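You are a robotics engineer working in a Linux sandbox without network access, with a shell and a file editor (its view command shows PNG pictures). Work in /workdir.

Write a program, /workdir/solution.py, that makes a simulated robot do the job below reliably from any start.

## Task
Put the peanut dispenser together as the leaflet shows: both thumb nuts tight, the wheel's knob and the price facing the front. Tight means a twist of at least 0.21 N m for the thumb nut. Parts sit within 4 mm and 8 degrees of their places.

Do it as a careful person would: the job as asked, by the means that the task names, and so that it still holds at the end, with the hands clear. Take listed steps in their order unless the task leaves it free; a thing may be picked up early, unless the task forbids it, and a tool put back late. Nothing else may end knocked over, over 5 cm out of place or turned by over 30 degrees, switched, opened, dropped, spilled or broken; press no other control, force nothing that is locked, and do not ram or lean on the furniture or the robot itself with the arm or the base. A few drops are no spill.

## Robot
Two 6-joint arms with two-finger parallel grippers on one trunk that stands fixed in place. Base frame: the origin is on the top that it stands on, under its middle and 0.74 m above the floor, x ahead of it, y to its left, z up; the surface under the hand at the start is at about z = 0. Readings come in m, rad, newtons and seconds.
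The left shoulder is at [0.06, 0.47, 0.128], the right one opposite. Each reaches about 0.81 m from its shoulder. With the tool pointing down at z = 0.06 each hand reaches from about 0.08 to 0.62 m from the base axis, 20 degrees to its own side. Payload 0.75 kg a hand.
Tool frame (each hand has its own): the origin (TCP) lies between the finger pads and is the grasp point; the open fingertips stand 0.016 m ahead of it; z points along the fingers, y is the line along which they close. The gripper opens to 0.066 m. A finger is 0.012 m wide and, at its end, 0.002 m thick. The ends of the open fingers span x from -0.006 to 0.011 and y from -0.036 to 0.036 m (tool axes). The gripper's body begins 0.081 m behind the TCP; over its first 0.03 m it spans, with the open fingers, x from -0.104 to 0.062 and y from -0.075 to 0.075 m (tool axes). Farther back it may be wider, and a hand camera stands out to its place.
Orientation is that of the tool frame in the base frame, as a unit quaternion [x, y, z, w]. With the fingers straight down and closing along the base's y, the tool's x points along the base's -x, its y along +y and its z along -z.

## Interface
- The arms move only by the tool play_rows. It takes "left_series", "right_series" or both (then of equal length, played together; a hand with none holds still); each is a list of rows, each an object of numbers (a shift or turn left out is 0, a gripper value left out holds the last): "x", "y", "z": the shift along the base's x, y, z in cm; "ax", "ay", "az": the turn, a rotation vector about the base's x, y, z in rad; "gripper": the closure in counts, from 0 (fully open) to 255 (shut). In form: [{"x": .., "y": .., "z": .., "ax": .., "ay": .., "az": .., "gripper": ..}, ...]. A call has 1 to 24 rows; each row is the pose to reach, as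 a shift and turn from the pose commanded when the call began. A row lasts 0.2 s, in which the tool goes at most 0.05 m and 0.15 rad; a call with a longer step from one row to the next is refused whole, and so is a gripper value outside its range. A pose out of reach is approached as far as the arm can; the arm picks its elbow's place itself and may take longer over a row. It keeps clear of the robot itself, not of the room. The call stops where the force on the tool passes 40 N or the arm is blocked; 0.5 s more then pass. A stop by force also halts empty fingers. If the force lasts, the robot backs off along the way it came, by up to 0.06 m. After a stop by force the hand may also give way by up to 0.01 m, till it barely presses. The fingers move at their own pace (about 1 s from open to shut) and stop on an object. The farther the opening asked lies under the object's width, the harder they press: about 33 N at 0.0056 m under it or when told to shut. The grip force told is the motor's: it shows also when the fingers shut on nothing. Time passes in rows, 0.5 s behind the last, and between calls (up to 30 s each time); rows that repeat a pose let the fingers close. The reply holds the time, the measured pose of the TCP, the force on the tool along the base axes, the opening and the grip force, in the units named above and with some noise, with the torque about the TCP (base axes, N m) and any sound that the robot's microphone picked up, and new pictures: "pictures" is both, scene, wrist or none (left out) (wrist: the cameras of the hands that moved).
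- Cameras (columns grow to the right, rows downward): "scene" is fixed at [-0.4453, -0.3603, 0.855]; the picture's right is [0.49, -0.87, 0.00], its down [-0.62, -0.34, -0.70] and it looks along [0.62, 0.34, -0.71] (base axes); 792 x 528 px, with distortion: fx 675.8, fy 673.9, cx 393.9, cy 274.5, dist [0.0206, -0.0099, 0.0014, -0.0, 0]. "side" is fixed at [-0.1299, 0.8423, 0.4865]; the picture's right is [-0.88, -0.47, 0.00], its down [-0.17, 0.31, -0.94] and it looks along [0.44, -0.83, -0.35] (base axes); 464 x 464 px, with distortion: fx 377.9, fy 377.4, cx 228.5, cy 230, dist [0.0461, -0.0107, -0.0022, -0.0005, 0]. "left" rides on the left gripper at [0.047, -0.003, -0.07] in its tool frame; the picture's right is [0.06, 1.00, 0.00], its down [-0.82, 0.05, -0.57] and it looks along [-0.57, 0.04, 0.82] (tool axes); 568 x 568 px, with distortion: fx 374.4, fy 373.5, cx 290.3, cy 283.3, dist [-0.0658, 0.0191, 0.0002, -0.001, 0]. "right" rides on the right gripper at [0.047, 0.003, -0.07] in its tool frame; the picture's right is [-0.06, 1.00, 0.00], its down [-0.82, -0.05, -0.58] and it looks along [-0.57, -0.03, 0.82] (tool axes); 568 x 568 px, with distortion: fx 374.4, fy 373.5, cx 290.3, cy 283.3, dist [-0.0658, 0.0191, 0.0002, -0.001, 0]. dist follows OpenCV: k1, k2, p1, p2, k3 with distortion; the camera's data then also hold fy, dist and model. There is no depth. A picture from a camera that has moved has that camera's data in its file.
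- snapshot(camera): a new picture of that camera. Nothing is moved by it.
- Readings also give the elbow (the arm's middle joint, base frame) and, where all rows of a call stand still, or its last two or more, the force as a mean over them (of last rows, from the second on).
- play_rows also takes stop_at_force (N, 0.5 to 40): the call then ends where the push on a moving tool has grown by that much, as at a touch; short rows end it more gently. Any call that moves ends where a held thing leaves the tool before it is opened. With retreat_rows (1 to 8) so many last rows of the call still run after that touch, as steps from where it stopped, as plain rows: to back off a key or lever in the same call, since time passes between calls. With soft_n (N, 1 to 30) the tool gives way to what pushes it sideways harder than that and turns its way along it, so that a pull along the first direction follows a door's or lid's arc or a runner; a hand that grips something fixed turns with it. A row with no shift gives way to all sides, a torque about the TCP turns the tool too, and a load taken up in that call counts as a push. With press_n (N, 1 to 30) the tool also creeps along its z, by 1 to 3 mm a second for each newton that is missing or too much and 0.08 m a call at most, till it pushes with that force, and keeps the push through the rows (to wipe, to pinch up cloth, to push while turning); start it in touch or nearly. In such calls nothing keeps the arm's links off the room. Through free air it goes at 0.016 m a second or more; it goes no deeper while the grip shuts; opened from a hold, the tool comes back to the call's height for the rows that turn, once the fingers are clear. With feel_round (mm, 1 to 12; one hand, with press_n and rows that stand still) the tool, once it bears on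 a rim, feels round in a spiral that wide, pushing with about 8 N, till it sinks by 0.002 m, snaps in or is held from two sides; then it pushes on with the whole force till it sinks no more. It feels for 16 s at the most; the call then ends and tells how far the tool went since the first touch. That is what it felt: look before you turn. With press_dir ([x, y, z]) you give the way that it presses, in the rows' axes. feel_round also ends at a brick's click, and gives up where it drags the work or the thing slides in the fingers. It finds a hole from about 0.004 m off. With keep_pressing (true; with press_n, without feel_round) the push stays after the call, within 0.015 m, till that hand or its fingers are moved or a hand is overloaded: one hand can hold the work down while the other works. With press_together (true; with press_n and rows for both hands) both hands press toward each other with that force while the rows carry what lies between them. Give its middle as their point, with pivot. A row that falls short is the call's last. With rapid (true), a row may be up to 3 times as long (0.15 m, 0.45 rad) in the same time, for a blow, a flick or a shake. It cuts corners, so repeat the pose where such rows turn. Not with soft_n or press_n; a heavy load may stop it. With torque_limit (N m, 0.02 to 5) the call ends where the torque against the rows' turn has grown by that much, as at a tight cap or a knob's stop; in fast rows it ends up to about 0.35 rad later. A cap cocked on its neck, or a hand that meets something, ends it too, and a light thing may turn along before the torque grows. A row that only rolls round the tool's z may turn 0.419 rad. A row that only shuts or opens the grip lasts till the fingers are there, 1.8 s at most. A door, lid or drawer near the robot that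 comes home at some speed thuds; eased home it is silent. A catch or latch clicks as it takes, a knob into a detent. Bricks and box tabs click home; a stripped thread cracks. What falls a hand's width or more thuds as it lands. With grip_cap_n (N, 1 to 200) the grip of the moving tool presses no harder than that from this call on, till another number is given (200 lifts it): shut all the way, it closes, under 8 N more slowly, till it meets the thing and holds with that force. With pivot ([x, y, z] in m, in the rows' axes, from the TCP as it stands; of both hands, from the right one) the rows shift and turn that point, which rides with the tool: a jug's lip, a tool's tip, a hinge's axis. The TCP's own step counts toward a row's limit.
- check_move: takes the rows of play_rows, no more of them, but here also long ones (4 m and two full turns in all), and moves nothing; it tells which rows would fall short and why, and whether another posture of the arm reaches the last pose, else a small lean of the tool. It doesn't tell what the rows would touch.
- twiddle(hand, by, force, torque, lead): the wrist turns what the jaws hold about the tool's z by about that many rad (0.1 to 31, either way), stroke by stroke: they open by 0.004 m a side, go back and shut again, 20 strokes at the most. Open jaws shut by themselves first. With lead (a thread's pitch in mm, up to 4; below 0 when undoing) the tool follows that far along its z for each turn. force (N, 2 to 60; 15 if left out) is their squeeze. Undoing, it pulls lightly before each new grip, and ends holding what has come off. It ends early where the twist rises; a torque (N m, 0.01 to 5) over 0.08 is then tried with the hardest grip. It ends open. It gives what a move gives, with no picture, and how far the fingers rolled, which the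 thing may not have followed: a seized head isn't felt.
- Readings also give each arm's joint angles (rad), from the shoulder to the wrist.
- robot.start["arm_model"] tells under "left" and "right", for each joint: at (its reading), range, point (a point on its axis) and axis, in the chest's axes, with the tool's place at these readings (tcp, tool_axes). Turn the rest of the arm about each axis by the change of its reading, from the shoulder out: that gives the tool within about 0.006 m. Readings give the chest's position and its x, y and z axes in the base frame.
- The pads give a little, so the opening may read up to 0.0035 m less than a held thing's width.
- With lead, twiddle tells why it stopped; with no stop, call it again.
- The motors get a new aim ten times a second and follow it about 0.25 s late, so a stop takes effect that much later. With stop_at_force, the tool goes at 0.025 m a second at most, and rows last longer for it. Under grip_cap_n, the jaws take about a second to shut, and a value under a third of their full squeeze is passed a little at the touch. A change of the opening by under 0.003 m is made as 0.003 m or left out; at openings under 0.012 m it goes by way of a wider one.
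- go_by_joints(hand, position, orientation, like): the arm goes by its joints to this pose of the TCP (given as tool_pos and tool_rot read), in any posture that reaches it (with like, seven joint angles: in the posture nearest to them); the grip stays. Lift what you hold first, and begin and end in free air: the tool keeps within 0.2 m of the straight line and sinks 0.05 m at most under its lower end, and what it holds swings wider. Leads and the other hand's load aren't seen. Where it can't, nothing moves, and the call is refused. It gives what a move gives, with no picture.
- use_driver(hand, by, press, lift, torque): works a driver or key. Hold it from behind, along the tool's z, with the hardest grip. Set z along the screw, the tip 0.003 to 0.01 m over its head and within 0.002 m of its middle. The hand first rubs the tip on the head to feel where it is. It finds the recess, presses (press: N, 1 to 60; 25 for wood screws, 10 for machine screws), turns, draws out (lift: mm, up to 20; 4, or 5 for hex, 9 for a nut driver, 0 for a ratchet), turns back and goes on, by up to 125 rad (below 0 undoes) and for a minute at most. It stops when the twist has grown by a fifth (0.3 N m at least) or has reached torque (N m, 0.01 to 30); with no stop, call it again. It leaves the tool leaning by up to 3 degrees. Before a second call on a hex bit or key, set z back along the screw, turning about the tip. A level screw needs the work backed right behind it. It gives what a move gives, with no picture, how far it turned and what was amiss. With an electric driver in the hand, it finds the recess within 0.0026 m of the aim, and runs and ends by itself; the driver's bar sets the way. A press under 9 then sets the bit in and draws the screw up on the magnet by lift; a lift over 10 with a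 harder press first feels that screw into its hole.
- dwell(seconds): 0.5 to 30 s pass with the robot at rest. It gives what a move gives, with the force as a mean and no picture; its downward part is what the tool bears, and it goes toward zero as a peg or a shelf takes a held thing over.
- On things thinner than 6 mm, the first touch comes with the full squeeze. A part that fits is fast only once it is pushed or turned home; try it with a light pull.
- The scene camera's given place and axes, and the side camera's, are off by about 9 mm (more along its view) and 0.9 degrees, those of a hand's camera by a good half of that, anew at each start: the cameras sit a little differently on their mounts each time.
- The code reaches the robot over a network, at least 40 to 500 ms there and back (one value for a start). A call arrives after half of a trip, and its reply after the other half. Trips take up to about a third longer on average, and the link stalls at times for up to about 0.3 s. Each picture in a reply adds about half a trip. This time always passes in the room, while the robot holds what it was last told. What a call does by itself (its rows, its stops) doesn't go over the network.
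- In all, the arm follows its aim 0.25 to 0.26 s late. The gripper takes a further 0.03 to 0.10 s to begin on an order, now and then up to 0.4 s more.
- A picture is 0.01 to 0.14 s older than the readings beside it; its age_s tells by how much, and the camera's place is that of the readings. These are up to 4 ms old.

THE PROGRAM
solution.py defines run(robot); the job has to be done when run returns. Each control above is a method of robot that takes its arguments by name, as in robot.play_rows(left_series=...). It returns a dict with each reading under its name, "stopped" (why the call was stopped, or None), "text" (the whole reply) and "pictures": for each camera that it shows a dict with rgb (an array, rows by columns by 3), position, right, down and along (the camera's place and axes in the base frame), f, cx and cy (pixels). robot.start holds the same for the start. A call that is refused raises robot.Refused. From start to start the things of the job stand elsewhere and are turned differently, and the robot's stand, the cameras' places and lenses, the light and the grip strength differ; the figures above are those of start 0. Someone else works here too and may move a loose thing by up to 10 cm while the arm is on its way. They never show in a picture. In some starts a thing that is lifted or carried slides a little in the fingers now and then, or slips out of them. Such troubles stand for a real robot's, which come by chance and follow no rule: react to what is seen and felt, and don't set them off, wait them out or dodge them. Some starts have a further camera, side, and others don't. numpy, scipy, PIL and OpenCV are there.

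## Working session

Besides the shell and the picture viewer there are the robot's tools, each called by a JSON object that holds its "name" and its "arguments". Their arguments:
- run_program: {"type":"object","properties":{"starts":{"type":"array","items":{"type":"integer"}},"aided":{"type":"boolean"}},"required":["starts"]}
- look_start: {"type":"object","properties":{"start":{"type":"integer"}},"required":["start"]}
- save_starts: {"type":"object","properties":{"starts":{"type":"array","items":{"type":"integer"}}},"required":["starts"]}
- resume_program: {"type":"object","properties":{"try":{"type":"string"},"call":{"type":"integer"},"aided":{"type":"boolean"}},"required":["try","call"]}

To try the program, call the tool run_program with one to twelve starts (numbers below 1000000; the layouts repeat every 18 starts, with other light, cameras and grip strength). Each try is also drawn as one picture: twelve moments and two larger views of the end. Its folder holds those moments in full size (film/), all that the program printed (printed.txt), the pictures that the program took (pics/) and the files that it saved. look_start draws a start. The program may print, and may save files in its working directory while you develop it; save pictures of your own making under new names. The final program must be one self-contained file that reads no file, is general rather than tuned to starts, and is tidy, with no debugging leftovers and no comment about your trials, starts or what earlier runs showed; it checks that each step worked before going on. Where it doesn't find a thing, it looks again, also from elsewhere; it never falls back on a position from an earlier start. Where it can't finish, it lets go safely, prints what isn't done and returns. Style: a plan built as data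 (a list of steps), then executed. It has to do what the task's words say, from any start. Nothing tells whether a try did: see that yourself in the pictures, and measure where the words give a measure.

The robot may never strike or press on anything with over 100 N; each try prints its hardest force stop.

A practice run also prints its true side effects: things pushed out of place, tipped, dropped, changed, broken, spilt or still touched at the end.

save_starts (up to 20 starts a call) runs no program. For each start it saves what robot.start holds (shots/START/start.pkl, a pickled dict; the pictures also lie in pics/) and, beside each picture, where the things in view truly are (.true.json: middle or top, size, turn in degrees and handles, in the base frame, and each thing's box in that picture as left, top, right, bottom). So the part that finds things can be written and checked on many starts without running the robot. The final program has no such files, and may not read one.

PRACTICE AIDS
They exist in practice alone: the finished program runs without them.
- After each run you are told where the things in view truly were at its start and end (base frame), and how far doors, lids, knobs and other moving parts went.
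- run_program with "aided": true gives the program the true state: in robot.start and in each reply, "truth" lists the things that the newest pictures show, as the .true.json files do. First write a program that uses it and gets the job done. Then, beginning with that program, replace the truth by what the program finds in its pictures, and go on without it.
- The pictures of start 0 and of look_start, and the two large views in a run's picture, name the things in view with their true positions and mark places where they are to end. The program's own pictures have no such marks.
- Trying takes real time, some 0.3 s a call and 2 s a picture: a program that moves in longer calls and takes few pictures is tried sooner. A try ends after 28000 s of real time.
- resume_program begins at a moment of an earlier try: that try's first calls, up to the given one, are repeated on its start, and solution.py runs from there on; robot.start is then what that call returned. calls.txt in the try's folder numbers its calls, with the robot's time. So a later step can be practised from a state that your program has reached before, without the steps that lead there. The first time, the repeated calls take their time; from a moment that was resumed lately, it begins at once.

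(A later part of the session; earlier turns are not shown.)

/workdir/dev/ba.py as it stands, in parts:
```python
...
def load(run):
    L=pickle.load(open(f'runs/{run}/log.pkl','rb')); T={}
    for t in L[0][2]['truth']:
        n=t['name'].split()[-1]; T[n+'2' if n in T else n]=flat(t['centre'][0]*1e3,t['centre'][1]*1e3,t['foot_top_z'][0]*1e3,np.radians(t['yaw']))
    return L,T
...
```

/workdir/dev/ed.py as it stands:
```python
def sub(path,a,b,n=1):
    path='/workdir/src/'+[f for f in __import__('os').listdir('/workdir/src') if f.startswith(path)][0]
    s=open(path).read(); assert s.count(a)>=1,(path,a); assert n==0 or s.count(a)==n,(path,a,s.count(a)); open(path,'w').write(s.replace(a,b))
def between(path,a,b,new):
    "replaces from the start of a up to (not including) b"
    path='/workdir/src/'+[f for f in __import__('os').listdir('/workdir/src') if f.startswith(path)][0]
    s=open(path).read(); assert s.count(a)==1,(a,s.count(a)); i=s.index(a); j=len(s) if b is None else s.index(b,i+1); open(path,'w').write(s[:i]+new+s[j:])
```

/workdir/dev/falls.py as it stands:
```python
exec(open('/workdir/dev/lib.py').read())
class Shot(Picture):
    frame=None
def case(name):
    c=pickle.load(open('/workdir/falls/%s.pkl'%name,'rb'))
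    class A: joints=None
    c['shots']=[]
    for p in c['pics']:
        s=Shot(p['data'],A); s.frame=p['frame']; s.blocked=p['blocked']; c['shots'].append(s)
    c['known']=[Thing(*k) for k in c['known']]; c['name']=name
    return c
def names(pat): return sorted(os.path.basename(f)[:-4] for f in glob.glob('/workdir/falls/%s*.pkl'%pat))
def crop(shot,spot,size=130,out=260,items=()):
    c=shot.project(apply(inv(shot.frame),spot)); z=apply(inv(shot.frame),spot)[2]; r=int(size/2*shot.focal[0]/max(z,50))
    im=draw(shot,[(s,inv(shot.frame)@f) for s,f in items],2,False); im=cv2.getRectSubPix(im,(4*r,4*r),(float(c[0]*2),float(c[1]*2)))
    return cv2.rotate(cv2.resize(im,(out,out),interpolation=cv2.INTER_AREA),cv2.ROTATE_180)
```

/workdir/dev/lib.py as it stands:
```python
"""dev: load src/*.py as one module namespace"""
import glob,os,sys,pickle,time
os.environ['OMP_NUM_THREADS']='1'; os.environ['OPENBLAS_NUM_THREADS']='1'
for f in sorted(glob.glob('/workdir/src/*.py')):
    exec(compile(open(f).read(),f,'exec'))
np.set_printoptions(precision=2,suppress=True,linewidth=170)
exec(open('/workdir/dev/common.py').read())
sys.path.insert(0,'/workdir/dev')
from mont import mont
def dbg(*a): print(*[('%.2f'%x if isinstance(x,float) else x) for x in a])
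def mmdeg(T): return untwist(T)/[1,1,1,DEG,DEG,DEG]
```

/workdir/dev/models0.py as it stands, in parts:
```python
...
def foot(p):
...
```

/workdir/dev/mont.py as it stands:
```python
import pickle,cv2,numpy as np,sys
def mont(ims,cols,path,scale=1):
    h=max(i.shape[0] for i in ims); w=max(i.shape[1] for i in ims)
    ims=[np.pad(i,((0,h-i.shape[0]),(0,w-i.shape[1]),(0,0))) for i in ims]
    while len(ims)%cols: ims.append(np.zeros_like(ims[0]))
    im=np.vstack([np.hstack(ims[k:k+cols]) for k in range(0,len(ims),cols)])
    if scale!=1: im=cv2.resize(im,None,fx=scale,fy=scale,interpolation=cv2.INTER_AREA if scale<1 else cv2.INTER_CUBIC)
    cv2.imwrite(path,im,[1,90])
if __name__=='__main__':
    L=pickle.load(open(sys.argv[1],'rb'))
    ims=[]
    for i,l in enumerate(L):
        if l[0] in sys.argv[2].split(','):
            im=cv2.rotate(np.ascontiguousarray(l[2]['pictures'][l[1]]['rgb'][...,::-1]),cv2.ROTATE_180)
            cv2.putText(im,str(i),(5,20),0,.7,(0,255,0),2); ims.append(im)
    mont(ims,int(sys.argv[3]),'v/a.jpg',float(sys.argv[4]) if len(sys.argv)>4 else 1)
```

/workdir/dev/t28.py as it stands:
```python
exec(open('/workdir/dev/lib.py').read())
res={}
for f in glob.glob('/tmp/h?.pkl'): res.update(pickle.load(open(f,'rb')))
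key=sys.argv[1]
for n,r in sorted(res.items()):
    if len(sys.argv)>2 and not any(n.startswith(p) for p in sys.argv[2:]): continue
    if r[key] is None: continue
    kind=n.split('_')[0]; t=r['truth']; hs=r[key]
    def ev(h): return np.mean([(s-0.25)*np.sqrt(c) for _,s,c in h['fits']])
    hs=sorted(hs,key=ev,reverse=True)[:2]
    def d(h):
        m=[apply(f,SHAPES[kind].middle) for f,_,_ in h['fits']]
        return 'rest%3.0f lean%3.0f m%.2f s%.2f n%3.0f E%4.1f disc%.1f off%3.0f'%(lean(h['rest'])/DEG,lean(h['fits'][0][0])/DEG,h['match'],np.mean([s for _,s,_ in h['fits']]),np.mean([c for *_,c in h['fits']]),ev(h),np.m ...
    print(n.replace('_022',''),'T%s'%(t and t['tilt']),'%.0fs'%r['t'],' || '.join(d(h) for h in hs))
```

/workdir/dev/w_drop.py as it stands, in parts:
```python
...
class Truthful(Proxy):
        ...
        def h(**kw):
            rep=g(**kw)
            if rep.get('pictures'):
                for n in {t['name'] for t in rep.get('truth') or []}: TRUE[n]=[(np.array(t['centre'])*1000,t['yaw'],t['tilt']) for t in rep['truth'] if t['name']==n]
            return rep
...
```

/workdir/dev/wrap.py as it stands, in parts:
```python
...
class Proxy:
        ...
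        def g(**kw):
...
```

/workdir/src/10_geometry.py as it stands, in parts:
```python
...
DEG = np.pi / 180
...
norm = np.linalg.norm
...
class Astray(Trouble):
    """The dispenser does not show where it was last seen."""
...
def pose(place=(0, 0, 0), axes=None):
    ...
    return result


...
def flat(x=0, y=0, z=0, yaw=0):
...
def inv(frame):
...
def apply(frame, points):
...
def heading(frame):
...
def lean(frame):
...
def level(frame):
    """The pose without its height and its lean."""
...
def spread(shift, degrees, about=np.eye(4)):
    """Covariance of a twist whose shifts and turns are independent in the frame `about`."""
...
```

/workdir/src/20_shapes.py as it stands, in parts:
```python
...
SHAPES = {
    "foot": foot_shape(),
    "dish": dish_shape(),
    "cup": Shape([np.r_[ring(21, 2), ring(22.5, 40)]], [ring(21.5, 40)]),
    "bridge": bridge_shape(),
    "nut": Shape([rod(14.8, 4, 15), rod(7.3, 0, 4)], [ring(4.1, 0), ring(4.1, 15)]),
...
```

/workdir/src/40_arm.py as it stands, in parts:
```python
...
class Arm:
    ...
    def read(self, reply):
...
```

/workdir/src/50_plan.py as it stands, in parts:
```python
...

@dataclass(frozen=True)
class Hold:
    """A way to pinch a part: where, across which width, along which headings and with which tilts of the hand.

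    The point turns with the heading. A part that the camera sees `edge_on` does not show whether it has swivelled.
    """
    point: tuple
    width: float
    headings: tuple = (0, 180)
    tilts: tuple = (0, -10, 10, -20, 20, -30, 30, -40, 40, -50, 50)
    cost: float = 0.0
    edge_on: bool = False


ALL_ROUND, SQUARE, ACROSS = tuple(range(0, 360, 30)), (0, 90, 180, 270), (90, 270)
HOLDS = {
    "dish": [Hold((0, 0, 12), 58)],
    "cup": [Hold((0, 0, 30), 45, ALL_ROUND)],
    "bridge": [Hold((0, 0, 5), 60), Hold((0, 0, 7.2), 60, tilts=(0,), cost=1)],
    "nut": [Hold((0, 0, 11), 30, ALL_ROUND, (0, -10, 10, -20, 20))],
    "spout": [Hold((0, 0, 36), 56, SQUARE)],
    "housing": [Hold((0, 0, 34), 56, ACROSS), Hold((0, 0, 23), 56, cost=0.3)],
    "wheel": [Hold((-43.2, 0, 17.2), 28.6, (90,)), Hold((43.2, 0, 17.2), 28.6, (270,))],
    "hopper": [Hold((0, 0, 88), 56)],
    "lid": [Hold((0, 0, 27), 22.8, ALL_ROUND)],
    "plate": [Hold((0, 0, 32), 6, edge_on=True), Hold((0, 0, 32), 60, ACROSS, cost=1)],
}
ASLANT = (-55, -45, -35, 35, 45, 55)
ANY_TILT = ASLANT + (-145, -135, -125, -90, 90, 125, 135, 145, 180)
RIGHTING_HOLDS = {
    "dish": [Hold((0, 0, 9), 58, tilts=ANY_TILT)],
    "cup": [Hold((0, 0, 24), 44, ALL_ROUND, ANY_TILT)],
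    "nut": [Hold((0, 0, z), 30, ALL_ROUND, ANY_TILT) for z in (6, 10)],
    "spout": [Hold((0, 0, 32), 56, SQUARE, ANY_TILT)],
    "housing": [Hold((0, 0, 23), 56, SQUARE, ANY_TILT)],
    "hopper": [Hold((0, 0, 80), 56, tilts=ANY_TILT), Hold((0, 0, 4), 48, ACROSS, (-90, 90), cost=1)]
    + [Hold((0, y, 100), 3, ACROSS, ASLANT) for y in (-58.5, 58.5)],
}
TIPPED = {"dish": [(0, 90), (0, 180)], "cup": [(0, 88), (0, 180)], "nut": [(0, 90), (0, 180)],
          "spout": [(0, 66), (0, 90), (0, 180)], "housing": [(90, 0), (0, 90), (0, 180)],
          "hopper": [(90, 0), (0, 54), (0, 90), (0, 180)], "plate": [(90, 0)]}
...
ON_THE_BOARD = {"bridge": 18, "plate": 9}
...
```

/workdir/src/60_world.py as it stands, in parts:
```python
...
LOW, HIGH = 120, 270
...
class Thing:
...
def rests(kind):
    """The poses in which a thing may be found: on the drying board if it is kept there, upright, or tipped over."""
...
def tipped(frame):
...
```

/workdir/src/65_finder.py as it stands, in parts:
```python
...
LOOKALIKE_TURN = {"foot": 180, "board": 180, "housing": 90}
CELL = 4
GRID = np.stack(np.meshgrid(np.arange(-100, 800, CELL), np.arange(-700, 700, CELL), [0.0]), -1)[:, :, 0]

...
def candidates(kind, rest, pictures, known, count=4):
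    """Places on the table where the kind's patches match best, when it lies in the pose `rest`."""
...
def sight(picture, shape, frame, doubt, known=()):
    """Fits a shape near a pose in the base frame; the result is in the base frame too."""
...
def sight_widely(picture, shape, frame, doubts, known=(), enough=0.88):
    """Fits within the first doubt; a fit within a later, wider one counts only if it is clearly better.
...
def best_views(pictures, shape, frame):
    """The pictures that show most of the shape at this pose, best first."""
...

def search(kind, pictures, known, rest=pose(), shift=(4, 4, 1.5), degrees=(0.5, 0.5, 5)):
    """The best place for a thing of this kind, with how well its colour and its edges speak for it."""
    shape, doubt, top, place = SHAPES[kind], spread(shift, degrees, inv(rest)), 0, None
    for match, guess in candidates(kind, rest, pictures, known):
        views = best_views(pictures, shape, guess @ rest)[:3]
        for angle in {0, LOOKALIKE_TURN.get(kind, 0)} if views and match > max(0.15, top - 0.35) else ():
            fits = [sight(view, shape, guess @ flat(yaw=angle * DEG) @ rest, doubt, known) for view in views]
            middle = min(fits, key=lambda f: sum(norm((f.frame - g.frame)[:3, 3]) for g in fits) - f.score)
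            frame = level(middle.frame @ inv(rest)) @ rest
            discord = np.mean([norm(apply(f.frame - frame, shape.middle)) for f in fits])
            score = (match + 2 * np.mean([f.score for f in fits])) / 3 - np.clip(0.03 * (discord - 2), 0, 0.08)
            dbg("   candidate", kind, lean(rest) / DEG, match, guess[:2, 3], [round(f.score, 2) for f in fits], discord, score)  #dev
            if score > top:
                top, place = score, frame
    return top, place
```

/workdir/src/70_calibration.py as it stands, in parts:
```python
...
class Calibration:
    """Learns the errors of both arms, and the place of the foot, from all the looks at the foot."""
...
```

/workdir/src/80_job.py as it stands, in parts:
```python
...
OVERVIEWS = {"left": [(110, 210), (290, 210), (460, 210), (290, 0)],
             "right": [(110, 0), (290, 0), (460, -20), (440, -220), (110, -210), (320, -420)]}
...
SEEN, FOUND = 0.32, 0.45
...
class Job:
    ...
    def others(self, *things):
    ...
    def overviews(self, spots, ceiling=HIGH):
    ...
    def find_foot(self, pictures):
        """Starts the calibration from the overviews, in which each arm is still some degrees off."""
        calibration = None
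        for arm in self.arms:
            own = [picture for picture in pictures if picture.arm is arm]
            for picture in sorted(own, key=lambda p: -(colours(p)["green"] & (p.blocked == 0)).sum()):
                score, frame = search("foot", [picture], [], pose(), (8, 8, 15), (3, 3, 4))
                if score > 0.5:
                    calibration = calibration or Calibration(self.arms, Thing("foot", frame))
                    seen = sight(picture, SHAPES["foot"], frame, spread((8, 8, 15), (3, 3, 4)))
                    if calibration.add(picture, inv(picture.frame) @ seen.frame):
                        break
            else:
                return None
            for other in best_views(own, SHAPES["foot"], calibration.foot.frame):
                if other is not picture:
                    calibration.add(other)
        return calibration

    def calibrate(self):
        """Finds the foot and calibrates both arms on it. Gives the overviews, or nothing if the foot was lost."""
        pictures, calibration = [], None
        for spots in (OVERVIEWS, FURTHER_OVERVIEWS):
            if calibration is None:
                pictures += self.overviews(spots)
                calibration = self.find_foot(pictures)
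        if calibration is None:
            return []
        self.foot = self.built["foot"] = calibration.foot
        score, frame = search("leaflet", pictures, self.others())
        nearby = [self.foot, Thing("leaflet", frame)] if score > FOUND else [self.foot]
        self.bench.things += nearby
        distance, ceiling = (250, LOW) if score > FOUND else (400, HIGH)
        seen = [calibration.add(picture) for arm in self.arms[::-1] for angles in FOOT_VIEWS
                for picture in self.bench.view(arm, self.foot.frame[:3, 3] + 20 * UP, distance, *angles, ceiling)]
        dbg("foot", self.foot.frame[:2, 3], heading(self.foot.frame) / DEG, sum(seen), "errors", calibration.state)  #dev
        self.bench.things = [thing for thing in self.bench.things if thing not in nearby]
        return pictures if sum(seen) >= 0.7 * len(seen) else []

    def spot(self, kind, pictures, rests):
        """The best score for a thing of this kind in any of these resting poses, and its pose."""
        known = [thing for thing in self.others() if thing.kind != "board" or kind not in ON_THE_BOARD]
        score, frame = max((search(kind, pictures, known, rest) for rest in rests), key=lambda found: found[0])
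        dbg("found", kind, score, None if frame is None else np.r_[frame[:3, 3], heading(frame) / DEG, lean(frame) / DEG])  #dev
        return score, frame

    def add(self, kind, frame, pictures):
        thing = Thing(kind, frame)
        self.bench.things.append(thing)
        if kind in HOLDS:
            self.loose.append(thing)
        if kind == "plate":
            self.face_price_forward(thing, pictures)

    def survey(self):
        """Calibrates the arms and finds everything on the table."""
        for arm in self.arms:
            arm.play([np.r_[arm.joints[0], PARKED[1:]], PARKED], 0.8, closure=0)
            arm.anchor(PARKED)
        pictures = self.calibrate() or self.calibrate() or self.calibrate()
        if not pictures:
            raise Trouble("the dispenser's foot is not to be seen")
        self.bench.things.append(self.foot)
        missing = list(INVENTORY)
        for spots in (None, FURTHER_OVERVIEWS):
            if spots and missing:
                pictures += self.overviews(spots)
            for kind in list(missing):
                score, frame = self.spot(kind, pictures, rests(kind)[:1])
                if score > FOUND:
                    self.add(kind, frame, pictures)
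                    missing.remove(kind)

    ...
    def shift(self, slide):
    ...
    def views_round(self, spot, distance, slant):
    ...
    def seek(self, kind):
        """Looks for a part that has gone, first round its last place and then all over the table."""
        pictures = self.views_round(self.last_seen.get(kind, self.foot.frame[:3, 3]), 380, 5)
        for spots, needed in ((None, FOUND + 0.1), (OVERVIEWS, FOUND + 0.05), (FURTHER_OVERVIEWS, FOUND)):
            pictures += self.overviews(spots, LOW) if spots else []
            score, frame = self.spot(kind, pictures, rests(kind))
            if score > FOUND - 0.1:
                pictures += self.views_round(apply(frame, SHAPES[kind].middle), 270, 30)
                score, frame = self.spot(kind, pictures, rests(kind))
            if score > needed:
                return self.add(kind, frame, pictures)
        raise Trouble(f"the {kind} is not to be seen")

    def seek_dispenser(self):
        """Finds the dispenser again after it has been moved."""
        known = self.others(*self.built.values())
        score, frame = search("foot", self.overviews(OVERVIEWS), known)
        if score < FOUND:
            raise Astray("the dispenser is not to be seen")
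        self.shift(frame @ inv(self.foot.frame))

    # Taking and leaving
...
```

```bash
cd /workdir && python dev/t28.py far nut dish housing plate bridge wheel lid | cut -c1-150; echo; python dev/t28.py near nut | cut -c1-150
```

```text
bridge_01 T0 6s rest  0 lean  2 m0.57 s0.72 n651 E12.0 disc0.4 off  2 || rest  0 lean  2 m0.57 s0.72 n651 E12.0 disc0.4 off  2
bridge_02 T164 3s rest  0 lean  5 m0.23 s0.67 n691 E11.0 disc2.3 off 16 || rest  0 lean  2 m0.24 s0.32 n672 E 1.9 disc2.5 off 15
bridge_04 T0 6s rest  0 lean  1 m0.55 s0.67 n674 E10.8 disc0.6 off  0 || rest  0 lean  1 m0.55 s0.67 n674 E10.8 disc0.5 off  1
bridge_05 T0 5s rest  0 lean  3 m0.47 s0.80 n654 E14.0 disc0.9 off  2 || rest  0 lean  3 m0.52 s0.80 n653 E14.0 disc0.9 off  2
bridge_07 T0 6s rest  0 lean  3 m0.52 s0.72 n666 E12.2 disc1.1 off  1 || rest  0 lean  1 m0.52 s0.72 n656 E12.1 disc0.8 off  2
bridge_08 T0 6s rest  0 lean  1 m0.49 s0.80 n676 E14.3 disc0.4 off  3 || rest  0 lean  1 m0.46 s0.80 n675 E14.2 disc0.4 off  3
bridge_09 T0 6s rest  0 lean  2 m0.42 s0.71 n675 E12.0 disc0.4 off  6 || rest  0 lean  2 m0.40 s0.71 n675 E12.0 disc0.3 off  6
bridge_10 T0 6s rest  0 lean  1 m0.59 s0.79 n651 E13.7 disc0.5 off  5 || rest  0 lean  1 m0.59 s0.79 n652 E13.7 disc0.5 off  5
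dish_01 T0 9s rest  0 lean  3 m0.94 s0.79 n759 E15.0 disc0.6 off  4 || rest180 lean176 m0.87 s0.95 n265 E11.3 disc0.9 off  4
dish_02 T0 8s rest  0 lean  5 m0.93 s0.82 n785 E15.9 disc0.8 off  8 || rest180 lean179 m0.90 s0.94 n273 E11.2 disc0.5 off  8
dish_04 T0 9s rest  0 lean  1 m0.92 s0.80 n757 E15.0 disc0.9 off  0 || rest180 lean179 m0.90 s0.97 n243 E11.2 disc0.5 off  0
dish_05 T0 8s rest  0 lean  2 m0.90 s0.87 n756 E16.9 disc0.5 off  3 || rest180 lean180 m0.89 s0.98 n230 E11.1 disc0.6 off  3
dish_07 T0 7s rest  0 lean  2 m0.91 s0.83 n752 E15.8 disc1.1 off  1 || rest180 lean180 m0.90 s0.96 n230 E10.7 disc1.3 off  1
dish_08 T0 8s rest  0 lean  6 m0.90 s0.89 n743 E17.4 disc0.7 off  3 || rest180 lean180 m0.88 s0.98 n230 E11.1 disc0.5 off  3
dish_09 T0 11s rest  0 lean  5 m0.91 s0.84 n733 E15.9 disc0.5 off  3 || rest180 lean179 m0.88 s0.98 n249 E11.5 disc0.3 off  3
dish_10 T0 8s rest  0 lean  3 m0.91 s0.88 n751 E17.3 disc0.6 off  4 || rest180 lean179 m0.89 s0.99 n253 E11.7 disc0.5 off  3
dish_11 T0 9s rest  0 lean  5 m0.93 s0.83 n764 E16.1 disc0.9 off  6 || rest180 lean179 m0.87 s0.94 n253 E10.9 disc0.8 off  6
housing_00 T90 11s rest 90 lean 87 m0.90 s0.80 n291 E 9.4 disc1.6 off  4 || rest 90 lean 85 m0.90 s0.57 n363 E 6.2 disc0.6 off  4
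housing_01 T0 11s rest  0 lean  1 m0.70 s0.83 n638 E14.6 disc1.0 off  3 || rest180 lean174 m0.76 s0.67 n582 E10.1 disc2.4 off 14
housing_03 T90 12s rest 90 lean 90 m0.83 s0.80 n328 E 9.9 disc0.7 off  4 || rest 90 lean 88 m0.83 s0.76 n347 E 9.6 disc3.5 off  6
housing_04 T0 9s rest  0 lean  1 m0.77 s0.84 n645 E14.9 disc0.5 off  4 || rest180 lean177 m0.80 s0.68 n575 E10.2 disc2.1 off 11
housing_05 T0 9s rest  0 lean  1 m0.73 s0.77 n668 E13.4 disc0.7 off  3 || rest180 lean179 m0.81 s0.64 n615 E 9.7 disc3.4 off  9
housing_06 T0 10s rest  0 lean  1 m0.76 s0.75 n678 E13.0 disc0.7 off  7 || rest180 lean176 m0.80 s0.63 n631 E 9.4 disc2.5 off 14
housing_07 T0 11s rest  0 lean  1 m0.76 s0.76 n659 E13.2 disc1.0 off 59 || rest180 lean179 m0.85 s0.62 n571 E 8.9 disc2.4 off 59
housing_08 T0 12s rest  0 lean  1 m0.58 s0.86 n649 E15.5 disc1.0 off  2 || rest180 lean173 m0.63 s0.69 n599 E10.7 disc1.9 off 12
housing_09 T0 12s rest  0 lean  1 m0.57 s0.77 n703 E13.7 disc1.6 off  6 || rest180 lean171 m0.61 s0.60 n656 E 8.7 disc3.2 off  6
housing_10 T90 10s rest 90 lean 86 m0.82 s0.72 n351 E 8.8 disc2.0 off  8 || rest 90 lean 85 m0.81 s0.58 n354 E 6.4 disc1.3 off  6
housing_11 T90 12s rest 90 lean 84 m0.88 s0.82 n325 E10.2 disc2.7 off 10 || rest 90 lean 83 m0.88 s0.64 n436 E 8.2 disc2.8 off 10
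nut_00 T0 4s rest  0 lean  1 m0.83 s0.83 n 87 E 5.4 disc0.9 off  8 || rest180 lean179 m0.94 s0.60 n122 E 3.8 disc0.9 off  4
nut_01 T0 4s rest  0 lean  0 m0.80 s0.83 n 85 E 5.3 disc1.6 off  5 || rest180 lean178 m0.92 s0.58 n121 E 3.6 disc1.3 off  4
nut_02 T0 4s rest  0 lean 10 m0.39 s0.89 n 90 E 6.1 disc1.2 off  9 || rest180 lean169 m0.41 s0.63 n123 E 4.3 disc0.9 off  8
nut_03 TNone 4s rest180 lean176 m0.93 s0.76 n128 E 5.8 disc0.6 off -1 || rest  0 lean  4 m0.79 s0.79 n 92 E 5.2 disc0.9 off -1
nut_04 T180 3s rest180 lean178 m0.92 s0.83 n128 E 6.5 disc0.5 off  2 || rest  0 lean  2 m0.78 s0.83 n 92 E 5.6 disc0.9 off  6
nut_05 T0 4s rest  0 lean 11 m0.79 s0.86 n 91 E 5.8 disc1.4 off  4 || rest180 lean167 m0.88 s0.61 n125 E 4.0 disc1.0 off  2
nut_06 TNone 6s rest  0 lean  1 m0.81 s0.87 n 89 E 5.8 disc0.7 off -1 || rest180 lean180 m0.88 s0.72 n122 E 5.2 disc1.1 off -1
nut_07 T0 5s rest  0 lean  5 m0.87 s0.86 n 91 E 5.8 disc1.3 off  6 || rest180 lean173 m0.93 s0.62 n127 E 4.2 disc1.0 off  3
nut_08 TNone 4s rest180 lean180 m0.89 s0.81 n129 E 6.4 disc0.8 off -1 || rest  0 lean  1 m0.75 s0.86 n 93 E 5.9 disc0.4 off -1
nut_09 T180 4s rest180 lean178 m0.95 s0.73 n126 E 5.4 disc1.1 off  6 || rest  0 lean  2 m0.82 s0.79 n 91 E 5.1 disc1.1 off  9
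nut_10 T0 6s rest  0 lean  7 m0.82 s0.83 n 97 E 5.7 disc0.8 off  3 || rest180 lean179 m0.96 s0.72 n127 E 5.2 disc1.3 off 58
nut_11 T180 4s rest  0 lean  1 m0.73 s0.79 n 88 E 5.0 disc1.5 off 10 || rest180 lean176 m0.88 s0.69 n122 E 4.9 disc1.4 off  7
plate_01 T90 2s rest 90 lean 87 m0.88 s0.93 n211 E 9.8 disc0.8 off  5 || rest  0 lean  4 m0.52 s0.42 n132 E 1.9 disc2.3 off 27
plate_02 T0 6s rest  0 lean  4 m0.86 s0.91 n135 E 7.6 disc0.7 off  7 || rest  0 lean  3 m0.86 s0.90 n132 E 7.5 disc2.0 off 11
plate_04 T14 3s rest  0 lean 13 m0.83 s0.88 n167 E 8.0 disc1.3 off  4 || rest  0 lean 13 m0.84 s0.88 n167 E 8.0 disc1.2 off  4
plate_05 T85 3s rest 90 lean 90 m0.39 s0.70 n212 E 6.6 disc5.9 off 11 || rest  0 lean  7 m0.39 s0.34 n130 E 1.0 disc2.3 off 32
plate_10 T1 7s rest  0 lean  2 m0.77 s0.95 n132 E 8.1 disc1.2 off  8 || rest  0 lean  1 m0.76 s0.95 n132 E 8.1 disc0.8 off  7
wheel_00 T60 4s rest  0 lean  1 m0.62 s0.74 n416 E10.0 disc0.5 off  3 || rest  0 lean  7 m0.41 s0.28 n349 E 0.6 disc0.0 off476
wheel_01 T120 4s rest  0 lean  0 m0.63 s0.77 n423 E10.7 disc0.6 off  5 || rest  0 lean  6 m0.50 s0.25 n408 E 0.1 disc0.0 off486
wheel_03 T120 3s rest  0 lean  0 m0.73 s0.75 n417 E10.2 disc0.7 off  5 || rest  0 lean  6 m0.54 s0.30 n464 E 1.0 disc0.0 off419
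wheel_04 T180 4s rest  0 lean  1 m0.64 s0.79 n423 E11.2 disc0.6 off  5 || rest  0 lean  3 m0.42 s0.24 n459 E-0.2 disc0.0 off402
wheel_05 T180 3s rest  0 lean  2 m0.69 s0.79 n400 E10.7 disc0.6 off  3
wheel_06 T60 4s rest  0 lean  2 m0.61 s0.77 n423 E10.6 disc1.3 off  8 || rest  0 lean 11 m0.58 s0.27 n439 E 0.4 disc0.0 off494
wheel_07 T180 4s rest  0 lean  1 m0.53 s0.75 n412 E10.2 disc1.1 off  3 || rest  0 lean  3 m0.48 s0.21 n318 E-0.7 disc0.0 off448
wheel_08 T60 5s rest  0 lean  2 m0.60 s0.79 n402 E10.8 disc1.0 off  5 || rest  0 lean 14 m0.54 s0.29 n322 E 0.9 disc2.4 off224
wheel_09 T60 4s rest  0 lean  1 m0.65 s0.77 n381 E10.2 disc1.2 off  8 || rest  0 lean 12 m0.44 s0.30 n449 E 1.0 disc0.0 off452
wheel_10 T120 4s rest  0 lean  2 m0.66 s0.74 n416 E10.0 disc0.7 off  5 || rest  0 lean  5 m0.50 s0.24 n299 E-0.2 disc0.0 off592
wheel_11 T120 4s rest  0 lean  3 m0.51 s0.29 n467 E 0.8 disc0.0 off485 || rest  0 lean 15 m0.51 s0.27 n341 E 0.5 disc0.0 off492

nut_00 T0 4s rest  0 lean  3 m0.60 s0.83 n110 E 6.1 disc2.3 off  6 || rest180 lean173 m0.72 s0.52 n148 E 3.3 disc3.2 off  3
nut_01 T0 4s rest  0 lean  3 m0.82 s0.83 n109 E 6.0 disc2.5 off  7 || rest180 lean170 m0.90 s0.49 n148 E 3.0 disc3.2 off  6
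nut_02 T0 4s rest  0 lean  3 m0.65 s0.86 n110 E 6.4 disc2.6 off  6 || rest180 lean175 m0.68 s0.51 n149 E 3.2 disc2.9 off  9
nut_03 TNone 4s rest180 lean179 m0.96 s0.74 n149 E 6.0 disc1.4 off -1 || rest  0 lean  3 m0.73 s0.72 n109 E 4.9 disc2.4 off -1
nut_04 T180 3s rest180 lean178 m0.93 s0.74 n139 E 5.8 disc0.5 off  2 || rest  0 lean  3 m0.71 s0.69 n 97 E 4.4 disc1.5 off  8
nut_05 T0 4s rest  0 lean  3 m0.79 s0.85 n109 E 6.3 disc4.2 off  9 || rest180 lean171 m0.90 s0.44 n149 E 2.3 disc3.5 off  9
nut_06 TNone 6s rest  0 lean  3 m0.72 s0.87 n100 E 6.2 disc1.9 off -1 || rest180 lean178 m0.80 s0.74 n150 E 5.9 disc1.0 off -1
nut_07 T0 5s rest  0 lean  1 m0.87 s0.85 n110 E 6.3 disc2.6 off  5 || rest180 lean174 m0.93 s0.46 n149 E 2.6 disc2.4 off  6
nut_08 TNone 4s rest180 lean178 m0.91 s0.75 n143 E 6.0 disc0.9 off -1 || rest  0 lean  1 m0.72 s0.72 n104 E 4.8 disc2.1 off -1
nut_09 T180 4s rest180 lean179 m0.96 s0.70 n150 E 5.5 disc1.1 off  6 || rest  0 lean  3 m0.71 s0.67 n108 E 4.4 disc2.9 off 12
nut_10 T0 6s rest  0 lean  3 m0.83 s0.81 n109 E 5.9 disc3.1 off  8 || rest180 lean178 m0.97 s0.70 n148 E 5.5 disc1.4 off 58
nut_11 T180 4s rest180 lean177 m0.75 s0.69 n149 E 5.4 disc1.8 off  7 || rest  0 lean  4 m0.60 s0.69 n109 E 4.6 disc3.2 off 14
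```

```bash
cd /workdir && python - <<'E'
exec(open('dev/ed.py').read())
between('65','def search(kind',None,'''@dataclass
class Find:
    """A place for a thing. The `score` tells how well it fits there, the `evidence` how many edges that explains."""
    frame: np.ndarray = None
    score: float = 0.0
    evidence: float = 0.0


def search(kind, pictures, known, rest=pose(), leeways=(RESTING,)):
    """The best place for a thing of this kind that lies as in `rest`, give or take the leeways."""
    shape, best = SHAPES[kind], Find()
    doubts = [spread(*leeway, inv(rest)) for leeway in leeways]
    for match, guess in candidates(kind, rest, pictures, known):
        views = best_views(pictures, shape, guess @ rest)[:3]
        if not views or match < max(0.15, best.score - 0.35):
            continue
        starts = [guess @ flat(yaw=angle * DEG) for angle in {0, LOOKALIKE_TURN.get(kind, 0)}]
        if tipped(rest):
            tries = [sight(views[0], shape, guess @ flat(yaw=angle * DEG) @ rest, doubts[-1], known)
                     for angle in range(0, 360, 30)]
            starts = [level(seen.frame @ inv(rest)) for seen in sorted(tries, key=lambda seen: -seen.score)[:3]]
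        for start in starts:
            fits = [sight_widely(view, shape, start @ rest, doubts, known, enough=0.7) for view in views]
            frame = min(fits, key=lambda f: sum(norm((f.frame - g.frame)[:3, 3]) for g in fits) - f.score).frame
            settled = level(frame @ inv(rest)) @ rest
            if len(leeways) == 1 or abs(apply(frame - settled, shape.cloud)[:, 2]).max() < 6:
                frame = settled
            discord = np.mean([norm(apply(f.frame - frame, shape.middle)) for f in fits])
            score = (match + 2 * np.mean([f.score for f in fits])) / 3 - np.clip(0.03 * (discord - 2), 0, 0.08)
            dbg("   candidate", kind, lean(rest) / DEG, match, guess[:2, 3], [round(f.score, 2) for f in fits], discord, score)  #dev
            if score > best.score:
                best = Find(frame, score, np.mean([(f.score - 0.3) * f.count ** 0.75 for f in fits]))
                best.fits = fits  #dev
    return best


def search_fallen(kind, pictures, known):
    """The best place for a thing that may lie any way up, or lean on something."""
    finds = [search(kind, pictures, known, rest, (RESTING, ASKEW)) for rest in rests(kind)]
    ALL[:] = finds  #dev
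    return max(finds, key=lambda find: find.evidence)


''')
sub('65','''CELL = 4
''','''RESTING, ASKEW, UNCALIBRATED = ((4, 4, 1.5), (0.5, 0.5, 5)), ((6, 6, 6), (6, 6, 10)), ((8, 8, 15), (3, 3, 4))
ALL = []  #dev
CELL = 4
''')
sub('80','''                score, frame = search("foot", [picture], [], pose(), (8, 8, 15), (3, 3, 4))
                if score > 0.5:
                    calibration = calibration or Calibration(self.arms, Thing("foot", frame))
                    seen = sight(picture, SHAPES["foot"], frame, spread((8, 8, 15), (3, 3, 4)))
''','''                find = search("foot", [picture], [], leeways=[UNCALIBRATED])
                if find.score > 0.5:
                    calibration = calibration or Calibration(self.arms, Thing("foot", find.frame))
                    seen = sight(picture, SHAPES["foot"], find.frame, spread(*UNCALIBRATED))
''')
sub('80','''        score, frame = search("leaflet", pictures, self.others())
        nearby = [self.foot, Thing("leaflet", frame)] if score > FOUND else [self.foot]
        self.bench.things += nearby
        distance, ceiling = (250, LOW) if score > FOUND else (400, HIGH)
''','''        leaflet = search("leaflet", pictures, self.others())
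        nearby = [self.foot, Thing("leaflet", leaflet.frame)] if leaflet.score > FOUND else [self.foot]
        self.bench.things += nearby
        distance, ceiling = (250, LOW) if leaflet.score > FOUND else (400, HIGH)
''')
between('80','    def spot(self','    def add(self','''    def spot(self, kind, pictures, fallen=False):
        """The best place for a thing of this kind: where such things are kept, or wherever it may have `fallen`."""
        known = [thing for thing in self.others() if thing.kind != "board" or kind not in ON_THE_BOARD]
        find = search_fallen(kind, pictures, known) if fallen else search(kind, pictures, known, rests(kind)[0])
        dbg("found", kind, find.score, None if find.frame is None else np.r_[find.frame[:3, 3], heading(find.frame) / DEG, lean(find.frame) / DEG], find.evidence)  #dev
        return find

''')
sub('80','''                score, frame = self.spot(kind, pictures, rests(kind)[:1])
                if score > FOUND:
                    self.add(kind, frame, pictures)
''','''                find = self.spot(kind, pictures)
                if find.score > FOUND:
                    self.add(kind, find.frame, pictures)
''')
sub('80','''            score, frame = self.spot(kind, pictures, rests(kind))
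            if score > FOUND - 0.1:
                pictures += self.views_round(apply(frame, SHAPES[kind].middle), 270, 30)
                score, frame = self.spot(kind, pictures, rests(kind))
            if score > needed:
                return self.add(kind, frame, pictures)
''','''            find = self.spot(kind, pictures, fallen=True)
            if find.score > FOUND - 0.1:
                pictures += self.views_round(apply(find.frame, SHAPES[kind].middle), 270, 30)
                find = self.spot(kind, pictures, fallen=True)
            if find.score > needed:
                return self.add(kind, find.frame, pictures)
''')
sub('80','''        score, frame = search("foot", self.overviews(OVERVIEWS), known)
        if score < FOUND:
            raise Astray("the dispenser is not to be seen")
        self.shift(frame @ inv(self.foot.frame))
''','''        find = search("foot", self.overviews(OVERVIEWS), known)
        if find.score < FOUND:
            raise Astray("the dispenser is not to be seen")
        self.shift(find.frame @ inv(self.foot.frame))
''')
E
cat > dev/t27.py <<'E'
exec(open('/workdir/dev/falls.py').read())
def dbg(*a): pass
res={}
for n in [n for pat in sys.argv[2:] for n in names(pat)]:
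    c=case(n)
    if len(c['shots'])<3: continue
    known=[t for t in c['known'] if t.kind!='board' or c['kind'] not in ON_THE_BOARD]
    def hypos(pics):
        search_fallen(c['kind'],pics,known)
        return [dict(frame=f.frame,score=f.score,ev=f.evidence,fits=[(g.frame,g.score,g.count) for g in f.fits]) for f in ALL if f.frame is not None]
    t0=time.time(); res[n]=dict(truth=c['truth'],far=hypos(c['shots'][:3]),near=hypos(c['shots'][:6]) if len(c['shots'])==6 else None,t=time.time()-t0)
    pickle.dump(res,open(sys.argv[1],'wb'))
E
cat > dev/t28.py <<'E'
exec(open('/workdir/dev/lib.py').read())
res={}
for f in glob.glob('/tmp/h?.pkl'): res.update(pickle.load(open(f,'rb')))
ok=0
for n,r in sorted(res.items()):
  for key in ('far','near'):
    if not r[key]: continue
    kind=n.split('_')[0]; t=r['truth']; hs=sorted(r[key],key=lambda h:-h['ev'])[:2]
    off=lambda h: norm(apply(h['frame'],SHAPES[kind].middle)-np.array(t['centre'])*1000) if t else -1
    tl=t['tilt'] if t and kind!='wheel' else 0 if t else 180
    other=len(hs)>1 and abs(lean(hs[0]['frame'])-lean(hs[1]['frame']))>0.2
    if abs(lean(hs[0]['frame'])/DEG-tl)<4 and off(hs[0])<13 and hs[0]['score']>0.55 and not(other and hs[1]['ev']>0.85*hs[0]['ev']): ok+=1; continue
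    print(n.replace('_022',''),key,'T%s'%tl,'%.0fs'%r['t'],' || '.join('lean%3.0f z%3.0f sc%.2f s%.2f n%3.0f E%4.1f off%3.0f'%(lean(h['frame'])/DEG,apply(h['frame'],SHAPES[kind].cloud)[:,2].min(),h['score'],np.mean([s for _,s,_ in h['fits']]),np.mean([c for *_,c in h['fits']]),h['ev'],off(h)) for h in hs))
print(ok,'plain', 'times',{k:round(max(r['t'] for n,r in res.items() if n.startswith(k))) for k in {n.split('_')[0] for n in res}})
E
rm /tmp/h?.pkl; (python dev/t27.py /tmp/h1.pkl spout hopper plate > /tmp/o1 2>&1 &) ; (python dev/t27.py /tmp/h2.pkl cup nut housing wheel bridge dish lid > /tmp/o2 2>&1 &); sleep 570; cat /tmp/o1 /tmp/o2
```

```text
(no output)
```

```bash
cd /workdir && for i in $(seq 55); do pgrep -f t27.py >/dev/null || break; sleep 10; done; python dev/t28.py; pgrep -f t27.py
```

```text
bridge_01 near T0 7s lean 24 z  8 sc0.66 s0.81 n598 E61.2 off666 || lean  0 z 17 sc0.64 s0.72 n712 E57.9 off  3
bridge_02 far T164 6s lean  0 z  0 sc0.45 s0.68 n697 E52.1 off 17 || lean 17 z -1 sc0.43 s0.65 n704 E47.9 off  9
bridge_09 near T0 8s lean 25 z -2 sc0.70 s0.86 n640 E71.1 off709 || lean 24 z-21 sc0.65 s0.79 n640 E62.7 off733
cup_03 near T0 12s lean  0 z  2 sc0.65 s0.58 n226 E16.5 off  4 || lean175 z  2 sc0.67 s0.64 n158 E15.0 off  5
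cup_04 far T0 17s lean  0 z  2 sc0.75 s0.71 n162 E18.7 off 85 || lean175 z  9 sc0.82 s0.82 n 95 E15.9 off 84
cup_04 near T0 17s lean  0 z  2 sc0.69 s0.65 n226 E20.3 off 85 || lean180 z  0 sc0.65 s0.72 n157 E18.9 off 87
cup_05 near T0 13s lean  0 z  2 sc0.73 s0.69 n226 E22.8 off  3 || lean105 z -2 sc0.58 s0.68 n200 E20.3 off610
cup_06 far T88 15s lean 83 z 13 sc0.77 s0.96 n 60 E14.2 off584 || lean 25 z-24 sc0.54 s0.64 n115 E12.1 off569
cup_06 near T88 15s lean 90 z 13 sc0.71 s0.86 n157 E24.7 off475 || lean 26 z-20 sc0.47 s0.52 n191 E11.1 off572
cup_07 far T88 15s lean 86 z  9 sc0.72 s0.83 n 31 E 7.0 off474 || lean 21 z -3 sc0.43 s0.39 n155 E 3.9 off486
cup_09 far T88 14s lean 83 z -7 sc0.59 s0.65 n194 E18.1 off 17 || lean180 z -0 sc0.49 s0.41 n115 E 4.3 off  4
cup_10 far T81 8s lean 88 z  0 sc0.52 s0.69 n163 E17.5 off  7 || lean173 z-11 sc0.44 s0.55 n 87 E 7.1 off 16
hopper_03 far T93 27s lean 48 z -5 sc0.30 s0.24 n678 E-7.3 off 14 || lean 90 z  4 sc0.33 s0.24 n823 E-9.1 off 38
hopper_10 far T0 78s lean  0 z  0 sc0.59 s0.63 n549 E37.5 off  7 || lean 79 z  3 sc0.45 s0.59 n619 E35.3 off 13
housing_07 far T0 37s lean  0 z  0 sc0.76 s0.76 n659 E59.5 off 58 || lean180 z  0 sc0.67 s0.63 n574 E38.5 off 58
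housing_07 near T0 37s lean  0 z  0 sc0.70 s0.72 n770 E61.5 off 57 || lean169 z-10 sc0.59 s0.69 n367 E32.8 off897
nut_06 far T180 18s lean  0 z  4 sc0.85 s0.86 n 90 E16.4 off -1 || lean180 z  0 sc0.77 s0.71 n122 E15.0 off -1
nut_06 near T180 18s lean180 z  0 sc0.74 s0.72 n150 E17.9 off -1 || lean  0 z  4 sc0.82 s0.86 n101 E17.9 off -1
nut_09 far T180 14s lean180 z  0 sc0.80 s0.72 n125 E15.9 off  5 || lean  0 z  4 sc0.76 s0.78 n 87 E13.7 off  5
nut_10 far T0 16s lean  0 z  4 sc0.81 s0.80 n103 E16.2 off  1 || lean180 z  0 sc0.79 s0.71 n128 E15.5 off 58
nut_10 near T0 16s lean180 z  0 sc0.78 s0.69 n149 E16.7 off 58 || lean  0 z  4 sc0.76 s0.78 n108 E16.2 off  3
nut_11 far T180 14s lean180 z  0 sc0.76 s0.70 n122 E14.8 off  6 || lean  0 z  4 sc0.76 s0.77 n 86 E13.3 off  5
plate_02 near T0 13s lean  0 z  0 sc0.73 s0.81 n213 E28.3 off 14 || lean  0 z  9 sc0.76 s0.77 n213 E26.1 off 10
plate_05 far T85 5s lean 90 z  0 sc0.56 s0.71 n175 E18.5 off  6 || lean  0 z  9 sc0.31 s0.47 n161 E 9.7 off 31
167 plain times {'spout': 46, 'bridge': 13, 'lid': 2, 'housing': 50, 'cup': 17, 'wheel': 4, 'dish': 26, 'hopper': 83, 'plate': 15, 'nut': 18}
```

```bash
cd /workdir && pgrep -fa "dev/t" ; sed -n '/^@dataclass/,$p' src/65_finder.py; python - <<'E'
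import pickle,glob,numpy as np
res={}
for f in glob.glob('/tmp/h?.pkl'): res.update(pickle.load(open(f,'rb')))
for n,key in [('bridge_022_01','near'),('bridge_022_09','near'),('cup_022_06','far'),('cup_022_06','near'),('cup_022_07','far'),('cup_022_05','near'),('housing_022_07','near')]:
    print(n,key,[(h['frame'][:3,3].round().tolist(),len(h['fits']),round(h['score'],2)) for h in res[n][key]])
E
```

```text
@dataclass
class Find:
    """A place for a thing. The `score` tells how well it fits there, the `evidence` how many edges that explains."""
    frame: np.ndarray = None
    score: float = 0.0
    evidence: float = 0.0


def search(kind, pictures, known, rest=pose(), leeways=(RESTING,)):
    """The best place for a thing of this kind that lies as in `rest`, give or take the leeways."""
    shape, best = SHAPES[kind], Find()
    doubts = [spread(*leeway, inv(rest)) for leeway in leeways]
    for match, guess in candidates(kind, rest, pictures, known):
        views = best_views(pictures, shape, guess @ rest)[:3]
        if not views or match < max(0.15, best.score - 0.35):
            continue
        starts = [guess @ flat(yaw=angle * DEG) for angle in {0, LOOKALIKE_TURN.get(kind, 0)}]
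        if tipped(rest):
            tries = [sight(views[0], shape, guess @ flat(yaw=angle * DEG) @ rest, doubts[-1], known)
                     for angle in range(0, 360, 30)]
            starts = [level(seen.frame @ inv(rest)) for seen in sorted(tries, key=lambda seen: -seen.score)[:3]]
        for start in starts:
            fits = [sight_widely(view, shape, start @ rest, doubts, known, enough=0.7) for view in views]
            frame = min(fits, key=lambda f: sum(norm((f.frame - g.frame)[:3, 3]) for g in fits) - f.score).frame
            settled = level(frame @ inv(rest)) @ rest
            if len(leeways) == 1 or abs(apply(frame - settled, shape.cloud)[:, 2]).max() < 6:
                frame = settled
            discord = np.mean([norm(apply(f.frame - frame, shape.middle)) for f in fits])
            score = (match + 2 * np.mean([f.score for f in fits])) / 3 - np.clip(0.03 * (discord - 2), 0, 0.08)
            dbg("   candidate", kind, lean(rest) / DEG, match, guess[:2, 3], [round(f.score, 2) for f in fits], discord, score)  #dev
            if score > best.score:
                best = Find(frame, score, np.mean([(f.score - 0.3) * f.count ** 0.75 for f in fits]))
                best.fits = fits  #dev
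    return best


def search_fallen(kind, pictures, known):
    """The best place for a thing that may lie any way up, or lean on something."""
    finds = [search(kind, pictures, known, rest, (RESTING, ASKEW)) for rest in rests(kind)]
    ALL[:] = finds  #dev
    return max(finds, key=lambda find: find.evidence)


bridge_022_01 near [([-61.0, -277.0, 20.0], 1, np.float64(0.66)), ([377.0, 225.0, 18.0], 3, np.float64(0.64))]
bridge_022_09 near [([-59.0, -283.0, 11.0], 1, np.float64(0.7)), ([-101.0, -276.0, -8.0], 1, np.float64(0.65))]
cup_022_06 far [([712.0, -122.0, -17.0], 1, np.float64(0.54)), ([740.0, -96.0, 34.0], 1, np.float64(0.77)), ([189.0, 66.0, 40.0], 3, np.float64(0.56))]
cup_022_06 near [([541.0, 501.0, -13.0], 1, np.float64(0.47)), ([-81.0, -336.0, 35.0], 1, np.float64(0.71)), ([186.0, 71.0, 44.0], 3, np.float64(0.49))]
cup_022_07 far [([-78.0, 86.0, 3.0], 1, np.float64(0.43)), ([492.0, -656.0, 30.0], 1, np.float64(0.72)), ([281.0, -244.0, 40.0], 3, np.float64(0.51))]
cup_022_05 near [([236.0, 132.0, 0.0], 3, np.float64(0.73)), ([723.0, 504.0, 30.0], 1, np.float64(0.58)), ([237.0, 134.0, 44.0], 3, np.float64(0.7))]
housing_022_07 near [([445.0, -422.0, 0.0], 3, np.float64(0.7)), ([376.0, 411.0, 30.0], 1, np.float64(0.49)), ([471.0, -430.0, 28.0], 3, np.float64(0.49)), ([396.0, 517.0, 45.0], 1, np.float64(0.59))]
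```

```bash
cd /workdir && python - <<'E'
exec(open('dev/ed.py').read())
between('65','def search(kind',None,'''def finds(kind, pictures, known, rest, leeways):
    """Likely places for a thing of this kind that lies as in `rest`, give or take the leeways."""
    shape, top = SHAPES[kind], 0
    doubts = [spread(*leeway, inv(rest)) for leeway in leeways]
    for match, guess in candidates(kind, rest, pictures, known):
        views = best_views(pictures, shape, guess @ rest)[:3]
        if not views or match < max(0.15, top - 0.35):
            continue
        starts = [guess @ flat(yaw=angle * DEG) for angle in {0, LOOKALIKE_TURN.get(kind, 0)}]
        if tipped(rest):
            tries = [sight(views[0], shape, guess @ flat(yaw=angle * DEG) @ rest, doubts[-1], known)
                     for angle in range(0, 360, 30)]
            starts = [level(seen.frame @ inv(rest)) for seen in sorted(tries, key=lambda seen: -seen.score)[:3]]
        for start in starts:
            fits = [sight_widely(view, shape, start @ rest, doubts, known, enough=0.7) for view in views]
            frame = min(fits, key=lambda f: sum(norm((f.frame - g.frame)[:3, 3]) for g in fits) - f.score).frame
            settled = level(frame @ inv(rest)) @ rest
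            if ASKEW not in leeways or abs(apply(frame - settled, shape.cloud)[:, 2]).max() < 6:
                frame = settled
            discord = np.mean([norm(apply(f.frame - frame, shape.middle)) for f in fits])
            score = (match + 2 * np.mean([f.score for f in fits])) / 3 - np.clip(0.03 * (discord - 2), 0, 0.08)
            dbg("   candidate", kind, lean(rest) / DEG, match, guess[:2, 3], [round(f.score, 2) for f in fits], discord, score)  #dev
            top = max(top, score)
            ALL.append(dict(frame=frame, score=score, match=match, rest=rest, discord=discord, fits=[(f.frame, f.score, f.count) for f in fits]))  #dev
            yield Find(frame, score, sum((f.score - 0.3) * f.count for f in fits))


def search(kind, pictures, known, rest=pose(), leeway=RESTING):
    """The best place for a thing of this kind that lies as in `rest`."""
    return max(finds(kind, pictures, known, rest, [leeway]), key=lambda find: find.score, default=Find())


def search_fallen(kind, pictures, known):
    """The best place for a thing that may lie any way up, or lean on something."""
    found = [find for rest in rests(kind) for find in finds(kind, pictures, known, rest, [RESTING, ASKEW])]
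    return max(found, key=lambda find: find.evidence, default=Find())


''')
sub('80','leeways=[UNCALIBRATED]','leeway=UNCALIBRATED')
E
cat > /tmp/v.py <<'E'
exec(open('/workdir/dev/falls.py').read())
def dbg(*a): pass
ims=[]
for n in ['nut_022_06','nut_022_04','nut_022_01']:
    c=case(n); f=search_fallen('nut',c['shots'],c['known']); print(n,f.score,f.evidence,lean(f.frame))
    for s in c['shots'][3:6]:
        g=sight(s,SHAPES['nut'],f.frame,spread(2,1)); spot=apply(g.frame,SHAPES['nut'].middle)
        ims+= [crop(s,spot,46,300),crop(s,spot,46,300,[(SHAPES['nut'],g.frame)])]
mont(ims,6,'v/a.jpg',1)
E
python /tmp/v.py
```

```text
nut_022_06 0.7443550563599427 188.18693720334653 3.141592653589793
nut_022_04 0.8033302717423648 184.39044565351955 3.141592653589793
nut_022_01 0.7952974126705928 172.7954630797975 0.0
```

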